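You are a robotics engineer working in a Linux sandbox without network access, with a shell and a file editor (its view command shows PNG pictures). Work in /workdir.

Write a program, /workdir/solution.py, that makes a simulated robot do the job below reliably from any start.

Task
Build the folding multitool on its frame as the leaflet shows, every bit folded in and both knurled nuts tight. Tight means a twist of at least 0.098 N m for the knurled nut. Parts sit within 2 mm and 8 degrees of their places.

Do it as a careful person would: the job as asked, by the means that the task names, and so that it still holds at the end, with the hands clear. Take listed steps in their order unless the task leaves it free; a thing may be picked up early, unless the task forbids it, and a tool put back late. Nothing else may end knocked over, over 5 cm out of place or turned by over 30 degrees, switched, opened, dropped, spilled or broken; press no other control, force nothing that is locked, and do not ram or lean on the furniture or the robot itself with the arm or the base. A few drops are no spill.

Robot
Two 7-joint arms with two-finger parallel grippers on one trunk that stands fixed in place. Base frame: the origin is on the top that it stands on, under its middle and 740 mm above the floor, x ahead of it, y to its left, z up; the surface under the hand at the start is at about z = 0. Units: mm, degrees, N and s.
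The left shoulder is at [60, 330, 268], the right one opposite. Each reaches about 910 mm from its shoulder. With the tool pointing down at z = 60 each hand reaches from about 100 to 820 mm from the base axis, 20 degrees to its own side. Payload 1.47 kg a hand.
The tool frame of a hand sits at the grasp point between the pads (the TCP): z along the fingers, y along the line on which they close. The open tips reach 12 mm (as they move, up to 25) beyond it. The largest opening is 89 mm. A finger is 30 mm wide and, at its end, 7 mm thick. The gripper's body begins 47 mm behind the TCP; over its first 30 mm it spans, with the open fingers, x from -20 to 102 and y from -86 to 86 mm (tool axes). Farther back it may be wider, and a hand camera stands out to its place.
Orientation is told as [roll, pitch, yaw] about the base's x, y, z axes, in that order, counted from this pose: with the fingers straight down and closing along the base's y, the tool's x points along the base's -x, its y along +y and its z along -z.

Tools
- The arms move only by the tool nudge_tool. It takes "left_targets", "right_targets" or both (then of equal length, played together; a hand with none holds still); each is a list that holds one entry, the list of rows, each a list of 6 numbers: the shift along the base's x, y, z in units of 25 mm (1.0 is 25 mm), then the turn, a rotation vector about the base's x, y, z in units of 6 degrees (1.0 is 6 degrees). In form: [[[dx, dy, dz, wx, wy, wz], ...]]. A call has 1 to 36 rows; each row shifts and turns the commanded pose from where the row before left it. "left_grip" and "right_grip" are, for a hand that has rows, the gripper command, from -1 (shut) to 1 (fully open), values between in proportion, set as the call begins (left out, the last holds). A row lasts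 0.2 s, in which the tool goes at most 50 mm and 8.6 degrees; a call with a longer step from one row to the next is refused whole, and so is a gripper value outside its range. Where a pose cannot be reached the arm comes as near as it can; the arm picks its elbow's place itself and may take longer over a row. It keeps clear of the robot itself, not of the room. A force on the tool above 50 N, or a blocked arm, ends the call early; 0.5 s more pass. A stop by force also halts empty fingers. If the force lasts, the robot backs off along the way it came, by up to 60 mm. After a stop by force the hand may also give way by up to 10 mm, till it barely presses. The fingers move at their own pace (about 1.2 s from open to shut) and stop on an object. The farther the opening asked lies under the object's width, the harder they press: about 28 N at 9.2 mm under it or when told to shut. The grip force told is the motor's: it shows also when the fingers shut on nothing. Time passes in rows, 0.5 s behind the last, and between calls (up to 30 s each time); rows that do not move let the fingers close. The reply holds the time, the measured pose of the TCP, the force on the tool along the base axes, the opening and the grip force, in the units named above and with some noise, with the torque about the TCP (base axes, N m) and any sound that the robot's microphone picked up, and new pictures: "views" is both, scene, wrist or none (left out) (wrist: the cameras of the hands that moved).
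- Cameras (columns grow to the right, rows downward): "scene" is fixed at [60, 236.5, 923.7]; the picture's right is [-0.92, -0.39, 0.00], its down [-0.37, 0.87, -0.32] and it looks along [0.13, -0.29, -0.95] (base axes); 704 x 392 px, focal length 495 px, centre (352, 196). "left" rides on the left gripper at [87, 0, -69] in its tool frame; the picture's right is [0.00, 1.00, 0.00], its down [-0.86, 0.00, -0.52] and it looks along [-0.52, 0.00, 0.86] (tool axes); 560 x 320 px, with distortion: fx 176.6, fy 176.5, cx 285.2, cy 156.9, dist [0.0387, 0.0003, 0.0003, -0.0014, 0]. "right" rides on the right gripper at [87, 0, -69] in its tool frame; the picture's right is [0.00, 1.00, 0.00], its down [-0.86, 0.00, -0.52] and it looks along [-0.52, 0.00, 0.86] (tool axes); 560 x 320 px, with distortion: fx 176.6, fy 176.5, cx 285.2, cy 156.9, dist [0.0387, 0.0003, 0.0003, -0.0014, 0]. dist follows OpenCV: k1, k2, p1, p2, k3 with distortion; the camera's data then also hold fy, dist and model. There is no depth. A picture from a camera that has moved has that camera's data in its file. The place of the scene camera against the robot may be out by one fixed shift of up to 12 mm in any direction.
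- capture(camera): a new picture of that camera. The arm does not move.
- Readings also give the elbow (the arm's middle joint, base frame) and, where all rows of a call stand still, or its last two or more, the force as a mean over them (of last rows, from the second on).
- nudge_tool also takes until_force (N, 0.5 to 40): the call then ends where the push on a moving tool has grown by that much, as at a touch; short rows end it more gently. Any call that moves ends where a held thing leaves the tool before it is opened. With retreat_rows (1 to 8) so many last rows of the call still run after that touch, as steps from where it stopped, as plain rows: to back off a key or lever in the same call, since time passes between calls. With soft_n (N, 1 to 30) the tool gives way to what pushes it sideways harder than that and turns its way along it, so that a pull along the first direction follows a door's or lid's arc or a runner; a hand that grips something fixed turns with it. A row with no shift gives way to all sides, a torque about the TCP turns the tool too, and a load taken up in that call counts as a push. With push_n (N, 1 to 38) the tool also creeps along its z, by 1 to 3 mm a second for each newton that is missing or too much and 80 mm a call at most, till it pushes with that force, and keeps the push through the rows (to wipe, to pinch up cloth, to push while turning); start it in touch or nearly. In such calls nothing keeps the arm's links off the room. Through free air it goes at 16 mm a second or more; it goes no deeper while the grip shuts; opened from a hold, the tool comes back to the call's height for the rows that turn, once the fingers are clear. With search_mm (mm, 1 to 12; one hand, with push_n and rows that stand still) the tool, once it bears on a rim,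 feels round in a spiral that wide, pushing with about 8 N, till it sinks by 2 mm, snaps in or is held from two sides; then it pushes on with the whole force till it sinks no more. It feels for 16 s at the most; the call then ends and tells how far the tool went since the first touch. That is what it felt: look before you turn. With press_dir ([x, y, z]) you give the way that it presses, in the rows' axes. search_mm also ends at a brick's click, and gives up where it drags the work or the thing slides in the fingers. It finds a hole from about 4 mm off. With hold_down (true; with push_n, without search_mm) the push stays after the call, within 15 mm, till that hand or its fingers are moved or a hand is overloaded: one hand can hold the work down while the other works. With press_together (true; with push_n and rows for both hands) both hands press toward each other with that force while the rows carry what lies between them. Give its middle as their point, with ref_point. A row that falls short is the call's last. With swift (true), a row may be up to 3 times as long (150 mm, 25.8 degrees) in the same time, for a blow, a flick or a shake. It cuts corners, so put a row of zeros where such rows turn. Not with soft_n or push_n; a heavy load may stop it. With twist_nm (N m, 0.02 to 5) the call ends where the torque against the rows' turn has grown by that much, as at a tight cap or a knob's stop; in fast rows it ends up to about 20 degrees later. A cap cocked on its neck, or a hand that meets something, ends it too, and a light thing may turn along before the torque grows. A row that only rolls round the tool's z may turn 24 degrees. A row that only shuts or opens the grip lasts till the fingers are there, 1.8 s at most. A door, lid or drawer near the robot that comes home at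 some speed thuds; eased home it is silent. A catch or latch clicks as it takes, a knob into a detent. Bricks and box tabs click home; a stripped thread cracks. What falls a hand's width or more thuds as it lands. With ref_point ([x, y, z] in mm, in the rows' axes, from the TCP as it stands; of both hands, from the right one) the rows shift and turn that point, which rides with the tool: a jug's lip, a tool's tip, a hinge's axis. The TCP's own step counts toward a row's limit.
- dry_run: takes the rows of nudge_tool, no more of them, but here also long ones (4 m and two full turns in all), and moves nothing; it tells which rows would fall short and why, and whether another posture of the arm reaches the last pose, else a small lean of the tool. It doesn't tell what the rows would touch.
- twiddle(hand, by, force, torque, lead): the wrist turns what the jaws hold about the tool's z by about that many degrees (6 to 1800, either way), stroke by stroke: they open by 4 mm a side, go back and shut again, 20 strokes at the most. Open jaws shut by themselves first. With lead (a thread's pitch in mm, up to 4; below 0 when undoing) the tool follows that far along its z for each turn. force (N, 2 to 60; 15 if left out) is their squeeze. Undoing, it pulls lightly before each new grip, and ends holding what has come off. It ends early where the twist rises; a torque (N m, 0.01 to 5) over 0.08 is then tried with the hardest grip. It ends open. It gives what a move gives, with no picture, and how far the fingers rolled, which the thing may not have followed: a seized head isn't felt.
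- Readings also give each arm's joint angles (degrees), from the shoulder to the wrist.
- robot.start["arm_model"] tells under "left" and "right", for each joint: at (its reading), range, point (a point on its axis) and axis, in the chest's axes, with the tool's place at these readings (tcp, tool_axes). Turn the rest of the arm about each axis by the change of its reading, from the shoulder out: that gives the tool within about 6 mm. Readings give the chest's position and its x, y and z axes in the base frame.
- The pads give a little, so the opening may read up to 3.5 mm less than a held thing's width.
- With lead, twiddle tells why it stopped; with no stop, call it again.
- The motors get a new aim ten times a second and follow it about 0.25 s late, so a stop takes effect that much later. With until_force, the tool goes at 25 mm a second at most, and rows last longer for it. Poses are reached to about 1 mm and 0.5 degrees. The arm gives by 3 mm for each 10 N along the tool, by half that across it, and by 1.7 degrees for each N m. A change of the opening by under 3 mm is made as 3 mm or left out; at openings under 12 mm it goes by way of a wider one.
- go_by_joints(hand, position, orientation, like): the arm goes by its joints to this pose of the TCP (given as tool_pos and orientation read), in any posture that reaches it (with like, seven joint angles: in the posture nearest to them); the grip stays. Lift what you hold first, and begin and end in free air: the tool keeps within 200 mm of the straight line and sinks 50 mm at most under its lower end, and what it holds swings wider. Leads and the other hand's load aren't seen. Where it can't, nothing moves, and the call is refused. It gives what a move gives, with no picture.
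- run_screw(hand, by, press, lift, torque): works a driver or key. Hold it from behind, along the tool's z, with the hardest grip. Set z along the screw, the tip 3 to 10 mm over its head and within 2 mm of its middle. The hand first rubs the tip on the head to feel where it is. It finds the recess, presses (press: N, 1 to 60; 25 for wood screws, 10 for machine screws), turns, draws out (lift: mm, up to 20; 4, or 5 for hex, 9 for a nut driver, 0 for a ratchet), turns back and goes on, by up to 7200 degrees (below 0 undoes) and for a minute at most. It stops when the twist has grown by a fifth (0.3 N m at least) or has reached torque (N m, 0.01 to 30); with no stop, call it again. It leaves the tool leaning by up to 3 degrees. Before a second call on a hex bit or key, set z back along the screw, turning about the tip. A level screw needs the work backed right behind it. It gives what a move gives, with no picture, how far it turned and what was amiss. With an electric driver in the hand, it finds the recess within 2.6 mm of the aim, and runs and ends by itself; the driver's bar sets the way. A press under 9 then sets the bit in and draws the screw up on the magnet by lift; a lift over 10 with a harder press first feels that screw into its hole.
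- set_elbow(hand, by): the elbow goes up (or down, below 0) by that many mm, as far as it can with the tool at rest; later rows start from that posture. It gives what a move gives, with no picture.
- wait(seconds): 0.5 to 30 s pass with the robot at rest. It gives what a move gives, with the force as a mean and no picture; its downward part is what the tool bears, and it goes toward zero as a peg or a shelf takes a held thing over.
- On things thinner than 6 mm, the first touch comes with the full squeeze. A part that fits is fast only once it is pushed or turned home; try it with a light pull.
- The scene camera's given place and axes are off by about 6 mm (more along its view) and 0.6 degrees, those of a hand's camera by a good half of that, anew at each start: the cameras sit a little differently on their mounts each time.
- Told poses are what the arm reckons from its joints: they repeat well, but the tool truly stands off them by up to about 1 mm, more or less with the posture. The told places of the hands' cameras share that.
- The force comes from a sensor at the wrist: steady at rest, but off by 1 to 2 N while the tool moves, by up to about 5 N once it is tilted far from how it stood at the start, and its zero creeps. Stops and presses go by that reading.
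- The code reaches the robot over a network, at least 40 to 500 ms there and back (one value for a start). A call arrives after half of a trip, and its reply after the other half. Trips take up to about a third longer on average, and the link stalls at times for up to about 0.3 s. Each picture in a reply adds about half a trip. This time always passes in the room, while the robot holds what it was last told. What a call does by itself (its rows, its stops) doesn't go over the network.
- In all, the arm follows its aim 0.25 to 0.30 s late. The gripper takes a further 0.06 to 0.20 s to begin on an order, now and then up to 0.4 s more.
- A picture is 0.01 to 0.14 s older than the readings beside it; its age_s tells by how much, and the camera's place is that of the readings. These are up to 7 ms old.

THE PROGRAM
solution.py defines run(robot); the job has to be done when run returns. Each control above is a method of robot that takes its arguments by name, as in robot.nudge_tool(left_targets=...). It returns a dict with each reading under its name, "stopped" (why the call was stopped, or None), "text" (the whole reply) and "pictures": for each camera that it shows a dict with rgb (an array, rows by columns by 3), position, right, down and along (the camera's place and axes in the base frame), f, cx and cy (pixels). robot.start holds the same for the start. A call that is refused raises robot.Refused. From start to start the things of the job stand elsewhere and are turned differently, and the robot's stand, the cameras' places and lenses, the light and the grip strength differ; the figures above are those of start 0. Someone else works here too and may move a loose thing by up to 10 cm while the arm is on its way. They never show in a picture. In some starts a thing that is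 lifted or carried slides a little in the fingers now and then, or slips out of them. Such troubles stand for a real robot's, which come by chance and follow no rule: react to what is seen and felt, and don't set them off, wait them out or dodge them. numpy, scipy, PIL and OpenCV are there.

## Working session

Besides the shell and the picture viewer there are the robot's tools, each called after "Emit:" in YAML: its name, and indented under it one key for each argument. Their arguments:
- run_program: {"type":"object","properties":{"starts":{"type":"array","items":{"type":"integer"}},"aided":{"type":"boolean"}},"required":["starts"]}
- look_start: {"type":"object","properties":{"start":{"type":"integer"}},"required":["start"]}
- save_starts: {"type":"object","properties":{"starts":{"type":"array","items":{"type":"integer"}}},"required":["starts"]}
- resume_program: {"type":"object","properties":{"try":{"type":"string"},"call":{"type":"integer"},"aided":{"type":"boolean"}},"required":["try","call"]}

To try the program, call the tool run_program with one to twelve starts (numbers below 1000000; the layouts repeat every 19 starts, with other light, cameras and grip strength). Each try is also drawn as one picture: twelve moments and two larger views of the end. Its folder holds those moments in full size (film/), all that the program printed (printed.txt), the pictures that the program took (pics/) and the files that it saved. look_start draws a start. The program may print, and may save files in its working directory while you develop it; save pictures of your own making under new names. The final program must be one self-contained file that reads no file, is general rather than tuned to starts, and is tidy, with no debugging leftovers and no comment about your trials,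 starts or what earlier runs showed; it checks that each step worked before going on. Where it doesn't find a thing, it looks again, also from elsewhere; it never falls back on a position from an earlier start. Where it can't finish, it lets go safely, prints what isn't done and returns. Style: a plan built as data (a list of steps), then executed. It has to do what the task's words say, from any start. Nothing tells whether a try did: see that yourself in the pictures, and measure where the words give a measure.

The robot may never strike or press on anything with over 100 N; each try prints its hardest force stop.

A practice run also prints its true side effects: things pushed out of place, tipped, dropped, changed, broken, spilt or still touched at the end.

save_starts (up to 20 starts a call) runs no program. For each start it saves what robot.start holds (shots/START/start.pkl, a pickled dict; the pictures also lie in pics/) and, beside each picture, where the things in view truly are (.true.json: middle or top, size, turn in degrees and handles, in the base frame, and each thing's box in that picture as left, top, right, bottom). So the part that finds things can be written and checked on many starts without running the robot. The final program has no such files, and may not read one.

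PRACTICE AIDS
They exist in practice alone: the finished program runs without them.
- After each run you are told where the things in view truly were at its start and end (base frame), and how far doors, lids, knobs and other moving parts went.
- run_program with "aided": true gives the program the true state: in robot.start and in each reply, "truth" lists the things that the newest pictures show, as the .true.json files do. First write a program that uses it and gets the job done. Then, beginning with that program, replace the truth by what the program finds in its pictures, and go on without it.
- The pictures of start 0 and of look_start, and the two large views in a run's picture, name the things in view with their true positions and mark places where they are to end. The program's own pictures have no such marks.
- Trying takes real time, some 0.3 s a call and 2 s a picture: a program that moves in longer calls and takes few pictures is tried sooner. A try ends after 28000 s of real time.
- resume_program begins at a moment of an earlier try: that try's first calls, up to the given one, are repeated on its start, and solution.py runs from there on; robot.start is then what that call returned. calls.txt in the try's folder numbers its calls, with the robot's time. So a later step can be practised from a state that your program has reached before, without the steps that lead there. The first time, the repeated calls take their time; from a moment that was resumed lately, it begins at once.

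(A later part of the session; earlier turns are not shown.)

```bash
cd /workdir; ls runs | tail -20; grep "CYC\|UNDO" runs/062_start*/log.txt | cut -c1-260 | head -150
```

```text
061_start143
061_start144
061_start145
061_start147
061_start148
061_start149
061_start150
061_start39
062_start101
062_start104
062_start132
062_start133
062_start135
062_start136
062_start143
062_start145
062_start146
062_start147
062_start149
062_start39
runs/062_start101/log.txt:CYC 3 0.6 before F0 b1 g-2 | [(14.0, [311.0, 32.0, 76.0], 0)] | F [ 0.   0.  -0.1] z 72.8
runs/062_start101/log.txt:CYC 3 0.6 on F0 b1 g-5 | [(14.0, [311.0, 32.0, 69.0], 0)] | F [-0.6  1.2  2.4] z 65.4
runs/062_start101/log.txt:CYC 3 0.6 opened F0 b1 g-5 | [(15.0, [311.0, 32.0, 69.0], 0)] | F [-0.1  0.   0.7] z 63.8
runs/062_start101/log.txt:CYC 3 0.6 rubbed F0 b0 g-6 | [(-103.0, [311.0, 32.0, 68.0], 0)] | F [-0.5 -0.6  3.8] z 72.9
runs/062_start101/log.txt:UNDO 3 it has come off its thread and is still held ['fingers rolled: -310.0']
runs/062_start101/log.txt:CYC 3 0.6 undone F0 b1 g-5 | [(-153.0, [310.0, 32.0, 74.0], 1)] | F [-0.2 -0.1 -0.2] z 69.6
runs/062_start101/log.txt:CYC 1 -0.6 before F0 b1 g-5 | [(37.0, [310.0, 31.0, 77.0], 0)] | F [ 0.  0. -0.] z 72.9
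runs/062_start101/log.txt:CYC 1 -0.6 on F0 b2 g-5 | [(37.0, [310.0, 32.0, 69.0], 0)] | F [-0.  -0.4  0.6] z 64.6
runs/062_start101/log.txt:CYC 1 -0.6 turned F0 b1 g-4 | [(-133.0, [310.0, 32.0, 69.0], 0)] | F [ 0.4 -0.  -0.6] z 64.1
runs/062_start101/log.txt:CYC 1 -0.6 eased F0 b1 g-4 | [(-132.0, [310.0, 32.0, 69.0], 0)] | F [ 0.3 -0.1 -0.6] z 64.1
runs/062_start101/log.txt:CYC 1 -0.6 opened F0 b1 g-5 | [(-133.0, [310.0, 32.0, 68.0], 0)] | F [ 0.2 -0.1  0. ] z 64.1
runs/062_start101/log.txt:UNDO 1 it has come off its thread and is still held ['fingers rolled: -310.0']
runs/062_start101/log.txt:CYC 1 -0.6 undone F1 b2 g-4 | [(177.0, [310.0, 32.0, 74.0], 1)] | F [-0.   0.1 -0.1] z 69.8
runs/062_start101/log.txt:CYC 4 -0.6 before F1 b2 g-4 | [(37.0, [311.0, 31.0, 78.0], 1)] | F [ 0.   0.  -0.2] z 73.4
runs/062_start101/log.txt:CYC 4 -0.6 on F0 b2 g-4 | [(38.0, [310.0, 32.0, 69.0], 0)] | F [-0.1 -0.   0.8] z 64.6
runs/062_start101/log.txt:CYC 4 -0.6 twiddled F0 b1 g-5 | [(62.0, [310.0, 32.0, 68.0], 0)] | F [ 0.1  0.  -0. ] z 63.3
runs/062_start101/log.txt:UNDO 4 the grip shut on nothing ['fingers rolled: -340.0']
runs/062_start101/log.txt:CYC 4 -0.6 undone F-39 | [] | F [-0.  -0.1  0.1] z 65.0
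runs/062_start101/log.txt:CYC stuck or lost 0.0
runs/062_start104/log.txt:CYC 4 0.6 before F1 b0 g-2 | [(-53.0, [260.0, -19.0, 76.0], 1)] | F [0. 0. 0.] z 71.7
runs/062_start104/log.txt:CYC 4 0.6 on F0 b3 g-9 | [(-48.0, [261.0, -18.0, 69.0], 0)] | F [-0.3  0.3  0.6] z 64.2
runs/062_start104/log.txt:CYC 4 0.6 twiddled F0 b3 g-9 | [(-45.0, [260.0, -18.0, 68.0], 0)] | F [-0.2 -0.1  0.2] z 63.5
runs/062_start104/log.txt:UNDO 4 the grip shut on nothing ['fingers rolled: -360.0']
runs/062_start104/log.txt:CYC 4 0.6 undone F66 b68 | [] | F [-0.2 -0.1  0. ] z 64.7
runs/062_start104/log.txt:CYC stuck or lost 0.0
runs/062_start132/log.txt:CYC 0 -0.6 before F0 b0 g0 | [(46.0, [259.0, -19.0, 76.0], 0)] | F [0.  0.  0.1] z 71.4
runs/062_start132/log.txt:CYC 0 -0.6 on F0 b0 g0 | [(46.0, [260.0, -18.0, 69.0], 0)] | F [0.4 0.2 1. ] z 64.2
runs/062_start132/log.txt:CYC 0 -0.6 twiddled F0 b0 g0 | [(45.0, [260.0, -18.0, 68.0], 0)] | F [-0.1  0.2  0.1] z 63.4
runs/062_start132/log.txt:UNDO 0 it has come off its thread and is still held ['fingers rolled: -480.0']
runs/062_start132/log.txt:CYC 0 -0.6 undone F-12 b-13 g-7 | [(161.0, [259.0, -19.0, 78.0], 0)] | F [-0.4 -0.2 -1.1] z 72.2
runs/062_start132/log.txt:CYC 1 -0.6 before F48 b47 g53 | [(41.0, [258.0, -18.0, 77.0], 1)] | F [ 0.   0.  -0.6] z 71.7
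runs/062_start132/log.txt:CYC 1 -0.6 on F51 b50 g56 | [(44.0, [259.0, -18.0, 72.0], 1)] | F [-0.4 -0.2  7.2] z 64.3
runs/062_start132/log.txt:CYC 1 -0.6 turned F44 b43 g49 | [(-126.0, [258.0, -18.0, 71.0], 2)] | F [0.6 1.  5.7] z 63.5
runs/062_start132/log.txt:CYC 1 -0.6 eased F44 b43 g49 | [(-126.0, [258.0, -18.0, 71.0], 2)] | F [0.2 0.4 6.2] z 63.5
runs/062_start132/log.txt:CYC 1 -0.6 opened F44 b43 g49 | [(-126.0, [263.0, -18.0, 73.0], 4)] | F [ 0.1 -0.1  0.1] z 63.5
runs/062_start132/log.txt:UNDO 1 the grip shut on nothing ['fingers rolled: -290.0']
runs/062_start132/log.txt:CYC 1 -0.6 undone F36 | [] | F [ 0.2 -0.   0.2] z 60.8
runs/062_start132/log.txt:CYC stuck or lost 0.0
runs/062_start133/log.txt:CYC 4 -0.6 before F1 b1 g1 | [(-73.0, [259.0, 31.0, 76.0], 0)] | F [ 0.   0.  -0.4] z 72.7
runs/062_start133/log.txt:CYC 4 -0.6 on F1 b-1 g2 | [(-73.0, [259.0, 32.0, 69.0], 0)] | F [-0.2  0.1  0.7] z 64.9
runs/062_start133/log.txt:CYC 4 -0.6 twiddled F0 b-1 g1 | [(-74.0, [260.0, 32.0, 68.0], 0)] | F [-0.2  0.2  0.1] z 64.5
runs/062_start133/log.txt:UNDO 4 it has come off its thread and is still held ['fingers rolled: -410.0']
runs/062_start133/log.txt:CYC 4 -0.6 undone F0 b-1 g2 | [(-26.0, [260.0, 32.0, 75.0], 3)] | F [-0.3  0.3  0. ] z 71.1
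runs/062_start133/log.txt:CYC 3 -0.6 before F0 b-1 g2 | [(104.0, [259.0, 32.0, 76.0], 3)] | F [ 0.   0.  -0.1] z 72.1
runs/062_start133/log.txt:CYC 3 -0.6 on F0 b-2 g9 | [(104.0, [259.0, 32.0, 69.0], 2)] | F [-0.1  1.   2.6] z 65.7
runs/062_start133/log.txt:CYC 3 -0.6 opened F0 b-2 g8 | [(104.0, [260.0, 32.0, 69.0], 2)] | F [ 0.3 -0.2  1. ] z 64.8
runs/062_start133/log.txt:CYC 3 -0.6 rubbed F0 b-2 g8 | [(-4.0, [262.0, 32.0, 69.0], 3)] | F [-0.8  0.2 10.6] z 73.2
runs/062_start133/log.txt:UNDO 3 it has come off its thread and is still held ['fingers rolled: -310.0']
runs/062_start133/log.txt:CYC 3 -0.6 undone F0 b-2 g9 | [(-55.0, [259.0, 32.0, 76.0], 3)] | F [ 0.   0.  -0.4] z 71.7
runs/062_start133/log.txt:CYC 3 0.6 before F0 b-2 g9 | [(163.0, [259.0, 31.0, 77.0], 3)] | F [0. 0. 0.] z 72.9
runs/062_start133/log.txt:CYC 3 0.6 on F0 b-3 g13 | [(163.0, [260.0, 32.0, 69.0], 3)] | F [0.1 0.2 0.7] z 64.7
runs/062_start133/log.txt:CYC 3 0.6 opened F0 b-3 g13 | [(163.0, [260.0, 32.0, 69.0], 2)] | F [0.  0.2 0.2] z 64.6
runs/062_start133/log.txt:CYC 3 0.6 rubbed F0 b-3 g12 | [(39.0, [260.0, 31.0, 69.0], 2)] | F [-0.2  0.9  5.4] z 73.6
runs/062_start133/log.txt:UNDO 3 it has come off its thread and is still held ['fingers rolled: -310.0']
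runs/062_start133/log.txt:CYC 3 0.6 undone F0 b-3 g13 | [(-13.0, [260.0, 31.0, 75.0], 3)] | F [-0.3  0.2 -0.2] z 69.7
runs/062_start133/log.txt:CYC 2 -0.6 before F0 b-3 g13 | [(-155.0, [259.0, 30.0, 78.0], 2)] | F [ 0.   0.  -0.3] z 73.5
runs/062_start133/log.txt:CYC 2 -0.6 on F0 b-10 g22 | [(-157.0, [259.0, 31.0, 69.0], 3)] | F [0.1 0.1 0.4] z 64.2
runs/062_start133/log.txt:CYC 2 -0.6 opened F0 b-10 g22 | [(-157.0, [260.0, 31.0, 69.0], 2)] | F [-0.1  0.3  0.1] z 64.2
runs/062_start133/log.txt:CYC 2 -0.6 twiddled F0 b-10 g22 | [(-161.0, [260.0, 31.0, 68.0], 2)] | F [ 0.2  0.3 -0.1] z 64.0
runs/062_start133/log.txt:UNDO 2 it has come off its thread and is still held ['fingers rolled: -370.0']
runs/062_start133/log.txt:CYC 2 -0.6 undone F-46 b-57 g-23 | [(-155.0, [259.0, 30.0, 77.0], 1)] | F [-0.   0.1 -1.2] z 71.9
runs/062_start133/log.txt:CYC 0 -0.6 before F-55 b-66 g-32 | [(16.0, [259.0, 33.0, 78.0], 1)] | F [ 0.   0.  -0.5] z 72.5
runs/062_start133/log.txt:CYC 0 -0.6 on F-43 b-53 g-19 | [(21.0, [259.0, 32.0, 72.0], 1)] | F [-0.1  0.1  7. ] z 63.0
runs/062_start133/log.txt:CYC 0 -0.6 twiddled F-40 | [] | F [-0.1  0.  -0. ] z 59.2
runs/062_start133/log.txt:UNDO 0 the jaws are shut, and hold nothing ['fingers rolled: 0.0']
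runs/062_start133/log.txt:CYC 0 -0.6 undone F-40 | [] | F [-0.1  0.  -0. ] z 59.2
runs/062_start133/log.txt:CYC stuck or lost 0.0
runs/062_start135/log.txt:CYC 3 -0.6 before F1 b1 g1 | [(85.0, [310.0, 82.0, 76.0], 0)] | F [0.  0.  0.3] z 72.5
runs/062_start135/log.txt:CYC 3 -0.6 on F1 b1 g1 | [(85.0, [310.0, 82.0, 69.0], 0)] | F [-0.1 -0.3  0.8] z 65.3
runs/062_start135/log.txt:CYC 3 -0.6 opened F1 b1 g1 | [(85.0, [310.0, 82.0, 69.0], 0)] | F [-0.2 -0.1  0.2] z 65.2
runs/062_start135/log.txt:CYC 3 -0.6 rubbed F0 b0 g0 | [(-38.0, [310.0, 82.0, 68.0], 0)] | F [-0.5  1.8  8. ] z 72.6
runs/062_start135/log.txt:UNDO 3 it has come off its thread and is still held ['fingers rolled: -310.0']
runs/062_start135/log.txt:CYC 3 -0.6 undone F0 b0 g0 | [(-87.0, [310.0, 82.0, 74.0], 0)] | F [-0.2 -0.2  0. ] z 70.3
runs/062_start135/log.txt:CYC 1 0.6 before F0 b0 g0 | [(131.0, [310.0, 81.0, 77.0], 0)] | F [0.  0.  0.3] z 73.2
runs/062_start135/log.txt:CYC 1 0.6 on F0 b1 g-3 | [(132.0, [310.0, 82.0, 69.0], 0)] | F [-0.4  0.2  1. ] z 65.2
runs/062_start135/log.txt:CYC 1 0.6 turned F0 b1 g-3 | [(-38.0, [310.0, 82.0, 69.0], 0)] | F [-0.4 -0.2 -0.3] z 64.9
runs/062_start135/log.txt:CYC 1 0.6 eased F0 b1 g-3 | [(-38.0, [310.0, 82.0, 69.0], 0)] | F [-0.4 -0.2 -0.3] z 64.9
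runs/062_start135/log.txt:CYC 1 0.6 opened F0 b1 g-3 | [(-38.0, [310.0, 82.0, 68.0], 0)] | F [-0.4 -0.1  0.2] z 64.8
runs/062_start135/log.txt:UNDO 1 it has come off its thread and is still held ['fingers rolled: -310.0']
runs/062_start135/log.txt:CYC 1 0.6 undone F0 b1 g-4 | [(-88.0, [310.0, 83.0, 74.0], 1)] | F [-0.   0.3  0.3] z 71.1
runs/062_start135/log.txt:CYC 0 0.6 before F0 b1 g-4 | [(133.0, [310.0, 82.0, 77.0], 1)] | F [ 0.   0.  -0.1] z 73.2
runs/062_start135/log.txt:CYC 0 0.6 on F0 b1 g-6 | [(133.0, [310.0, 82.0, 69.0], 0)] | F [-0.4 -0.2  0.9] z 65.1
runs/062_start135/log.txt:CYC 0 0.6 twiddled F0 b0 g-6 | [(134.0, [310.0, 82.0, 68.0], 0)] | F [0.  0.2 0. ] z 64.6
runs/062_start135/log.txt:UNDO 0 it has come off its thread and is still held ['fingers rolled: -380.0']
runs/062_start135/log.txt:CYC 0 0.6 undone F1 b1 g-5 | [(154.0, [310.0, 82.0, 74.0], 0)] | F [-0.3 -0.1  0.2] z 71.3
runs/062_start135/log.txt:CYC 0 -0.6 before F1 b1 g-5 | [(-45.0, [309.0, 83.0, 75.0], 0)] | F [0.  0.  0.3] z 72.2
runs/062_start135/log.txt:CYC 0 -0.6 on F0 b1 g-4 | [(-45.0, [310.0, 82.0, 69.0], 0)] | F [-0.2  0.7  3. ] z 65.6
runs/062_start135/log.txt:CYC 0 -0.6 twiddled F0 b1 g-4 | [(-45.0, [310.0, 82.0, 68.0], 0)] | F [ 0.4 -0.1 -0.2] z 64.6
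runs/062_start135/log.txt:UNDO 0 the grip shut on nothing ['fingers rolled: -380.0']
runs/062_start135/log.txt:CYC 0 -0.6 undone F77 b78 g73 | [(-14.0, [321.0, 60.0, 80.0], 29)] | F [ 0.1 -0.1  0.6] z 65.3
runs/062_start135/log.txt:CYC stuck or lost 0.0
runs/062_start136/log.txt:CYC 4 0.6 before F1 b2 g0 | [(129.0, [260.0, 82.0, 76.0], 0)] | F [ 0.   0.  -0.2] z 72.8
runs/062_start136/log.txt:CYC 4 0.6 on F0 b1 g-1 | [(129.0, [260.0, 82.0, 69.0], 0)] | F [-0.2 -0.2  0.4] z 65.1
runs/062_start136/log.txt:CYC 4 0.6 twiddled F0 b1 g-1 | [(130.0, [260.0, 82.0, 68.0], 0)] | F [-0.1  0.  -0.1] z 64.6
runs/062_start136/log.txt:UNDO 4 it has come off its thread and is still held ['fingers rolled: -420.0']
runs/062_start136/log.txt:CYC 4 0.6 undone F0 b1 g-1 | [(-169.0, [260.0, 82.0, 74.0], 0)] | F [-0.1 -0.  -0.3] z 70.6
runs/062_start136/log.txt:CYC 1 0.6 before F0 b1 g-1 | [(-49.0, [260.0, 82.0, 75.0], 0)] | F [ 0.   0.  -0.2] z 72.0
runs/062_start136/log.txt:CYC 1 0.6 on F0 b1 g-1 | [(-49.0, [261.0, 82.0, 69.0], 0)] | F [-0.5  0.8  2.8] z 65.8
runs/062_start136/log.txt:CYC 1 0.6 turned F0 b1 g-1 | [(142.0, [261.0, 82.0, 68.0], 1)] | F [-0.9  1.2  3.9] z 65.3
runs/062_start136/log.txt:CYC 1 0.6 eased F0 b1 g-1 | [(142.0, [261.0, 82.0, 68.0], 0)] | F [0.1 0.3 3.7] z 65.3
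runs/062_start136/log.txt:CYC 1 0.6 opened F0 b1 g-1 | [(142.0, [260.0, 82.0, 68.0], 0)] | F [-0.1  0.2  1. ] z 64.0
runs/062_start136/log.txt:UNDO 1 it has come off its thread and is still held ['fingers rolled: -310.0']
runs/062_start136/log.txt:CYC 1 0.6 undone F1 b2 g0 | [(92.0, [260.0, 83.0, 74.0], 0)] | F [-0.2  0.  -0.3] z 69.8
runs/062_start136/log.txt:CYC 2 -0.6 before F1 b2 g0 | [(-47.0, [260.0, 84.0, 78.0], 0)] | F [0.  0.  0.1] z 73.8
runs/062_start136/log.txt:CYC 2 -0.6 on F1 b4 g16 | [(-47.0, [260.0, 82.0, 69.0], 0)] | F [-0.1 -0.1  0.3] z 64.6
runs/062_start136/log.txt:CYC 2 -0.6 opened F1 b4 g16 | [(-47.0, [260.0, 82.0, 69.0], 0)] | F [-0.3 -0.2 -0.3] z 64.5
runs/062_start136/log.txt:CYC 2 -0.6 twiddled F0 b3 g15 | [(-46.0, [260.0, 82.0, 68.0], 0)] | F [-0.2 -0.2 -0.2] z 63.6
runs/062_start136/log.txt:UNDO 2 it has come off its thread and is still held ['fingers rolled: -380.0']
runs/062_start136/log.txt:CYC 2 -0.6 undone F1 b4 g16 | [(-26.0, [260.0, 82.0, 74.0], 1)] | F [-0.3 -0.2 -0.4] z 70.2
runs/062_start136/log.txt:CYC 2 0.6 before F1 b4 g16 | [(135.0, [260.0, 83.0, 76.0], 1)] | F [ 0.   0.  -0.1] z 72.4
runs/062_start136/log.txt:CYC 2 0.6 on F0 b7 g6 | [(134.0, [261.0, 82.0, 69.0], 0)] | F [ 0.  -0.2  0.9] z 64.9
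runs/062_start136/log.txt:CYC 2 0.6 opened F0 b7 g6 | [(134.0, [260.0, 82.0, 69.0], 0)] | F [0.1 0.1 0.1] z 64.9
runs/062_start136/log.txt:CYC 2 0.6 twiddled F0 b7 g7 | [(135.0, [260.0, 82.0, 68.0], 0)] | F [ 0.1  0.  -0.1] z 64.0
runs/062_start136/log.txt:UNDO 2 it has come off its thread and is still held ['fingers rolled: -380.0']
runs/062_start136/log.txt:CYC 2 0.6 undone F1 b7 g9 | [(155.0, [260.0, 81.0, 74.0], 1)] | F [ 0.   0.  -0.4] z 70.3
runs/062_start136/log.txt:CYC 3 0.6 before F1 b7 g9 | [(-45.0, [260.0, 82.0, 76.0], 0)] | F [ 0.   0.  -0.2] z 72.6
runs/062_start136/log.txt:CYC 3 0.6 on F0 b11 g4 | [(-42.0, [261.0, 83.0, 69.0], 1)] | F [-0.8  1.   7.5] z 63.7
runs/062_start136/log.txt:CYC 3 0.6 opened F0 b10 g4 | [(-42.0, [260.0, 82.0, 69.0], 0)] | F [ 0.1  0.1 -0.1] z 63.6
runs/062_start136/log.txt:CYC 3 0.6 rubbed F0 b10 g4 | [(-176.0, [261.0, 82.0, 68.0], 0)] | F [-0.2  0.9  6.4] z 72.3
runs/062_start136/log.txt:UNDO 3 it has come off its thread and is still held ['fingers rolled: -310.0']
runs/062_start136/log.txt:CYC 3 0.6 undone F0 b11 g5 | [(134.0, [261.0, 82.0, 74.0], 1)] | F [ 0.1  0.2 -0.5] z 68.8
runs/062_start136/log.txt:CYC 3 -0.6 before F0 b11 g5 | [(-8.0, [260.0, 82.0, 78.0], 1)] | F [ 0.   0.  -0.3] z 72.5
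runs/062_start136/log.txt:CYC 3 -0.6 on F0 b10 g5 | [(-9.0, [260.0, 82.0, 69.0], 1)] | F [ 0.1 -0.   0.5] z 63.4
runs/062_start136/log.txt:CYC 3 -0.6 opened F0 b10 g5 | [(-9.0, [261.0, 82.0, 69.0], 0)] | F [ 0.1 -0.2 -0.1] z 63.3
runs/062_start136/log.txt:CYC 3 -0.6 rubbed F0 b10 g5 | [(-161.0, [261.0, 82.0, 68.0], 0)] | F [-0.4  1.   2.7] z 72.5
runs/062_start136/log.txt:UNDO 3 it has come off its thread and is still held ['fingers rolled: -310.0']
runs/062_start136/log.txt:CYC 3 -0.6 undone F1 b11 g6 | [(149.0, [260.0, 83.0, 74.0], 0)] | F [-0.  -0.  -0.5] z 68.4
runs/062_start136/log.txt:CYC 0 0.6 before F1 b11 g6 | [(8.0, [261.0, 83.0, 78.0], 0)] | F [ 0.   0.  -0.1] z 72.6
runs/062_start136/log.txt:CYC 0 0.6 on F0 b14 g3 | [(8.0, [261.0, 82.0, 69.0], 1)] | F [-0.1  0.1  0.5] z 63.5
runs/062_start136/log.txt:CYC 0 0.6 twiddled F0 b13 g7 | [(13.0, [260.0, 82.0, 68.0], 0)] | F [0.3 0.1 0.1] z 62.4
runs/062_start136/log.txt:UNDO 0 the grip shut on nothing ['fingers rolled: -380.0']
runs/062_start136/log.txt:CYC 0 0.6 undone F-90 | [] | F [ 0.1  0.2 -0.2] z 63.6
runs/062_start136/log.txt:CYC stuck or lost 0.0
runs/062_start143/log.txt:CYC 2 -0.6 before F1 b1 g1 | [(-22.0, [259.0, 132.0, 76.0], 0)] | F [0.  0.  0.4] z 71.9
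runs/062_start143/log.txt:CYC 2 -0.6 on F1 b1 g17 | [(-22.0, [259.0, 132.0, 69.0], 1)] | F [ 0.6 -0.5  1.3] z 64.6
runs/062_start143/log.txt:CYC 2 -0.6 opened F0 b1 g17 | [(-22.0, [260.0, 132.0, 69.0], 0)] | F [-0.  -0.1  0.6] z 64.6
runs/062_start143/log.txt:CYC 2 -0.6 twiddled F0 b0 g16 | [(-22.0, [260.0, 132.0, 68.0], 0)] | F [ 0.  -0.   0.6] z 64.0
runs/062_start143/log.txt:UNDO 2 it has come off its thread and is still held ['fingers rolled: -490.0']
runs/062_start143/log.txt:CYC 2 -0.6 undone F1 b1 g17 | [(109.0, [259.0, 131.0, 74.0], 0)] | F [ 0.2 -0.2  0.2] z 71.2
runs/062_start143/log.txt:CYC 4 0.6 before F1 b1 g17 | [(-21.0, [261.0, 133.0, 75.0], 0)] | F [0.  0.  0.5] z 72.2
runs/062_start143/log.txt:CYC 4 0.6 on F0 b1 g15 | [(-21.0, [260.0, 132.0, 69.0], 0)] | F [-0.  -1.   3.1] z 65.7
runs/062_start143/log.txt:CYC 4 0.6 twiddled F0 b0 g14 | [(-20.0, [260.0, 132.0, 68.0], 0)] | F [0.3 0.5 0.6] z 64.9
runs/062_start143/log.txt:UNDO 4 it has come off its thread and is still held ['fingers rolled: -310.0']
runs/062_start143/log.txt:CYC 4 0.6 undone F1 b1 g15 | [(-71.0, [260.0, 132.0, 74.0], 0)] | F [ 0.2  0.2 -0.4] z 70.6
runs/062_start143/log.txt:CYC 0 0.6 before F51 b51 g66 | [(160.0, [259.0, 130.0, 75.0], 0)] | F [ 0.  0. -0.] z 72.3
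runs/062_start143/log.txt:CYC 0 0.6 on F55 b55 g70 | [(162.0, [261.0, 129.0, 72.0], 3)] | F [ 0.6 -0.3  7.6] z 67.5
runs/062_start143/log.txt:CYC 0 0.6 twiddled F45 | [] | F [0.1 0.2 0.6] z 64.1
runs/062_start143/log.txt:UNDO 0 the jaws are shut, and hold nothing ['fingers rolled: 0.0']
runs/062_start143/log.txt:CYC 0 0.6 undone F45 | [] | F [0.1 0.2 0.7] z 64.1
runs/062_start143/log.txt:CYC stuck or lost 0.0
```

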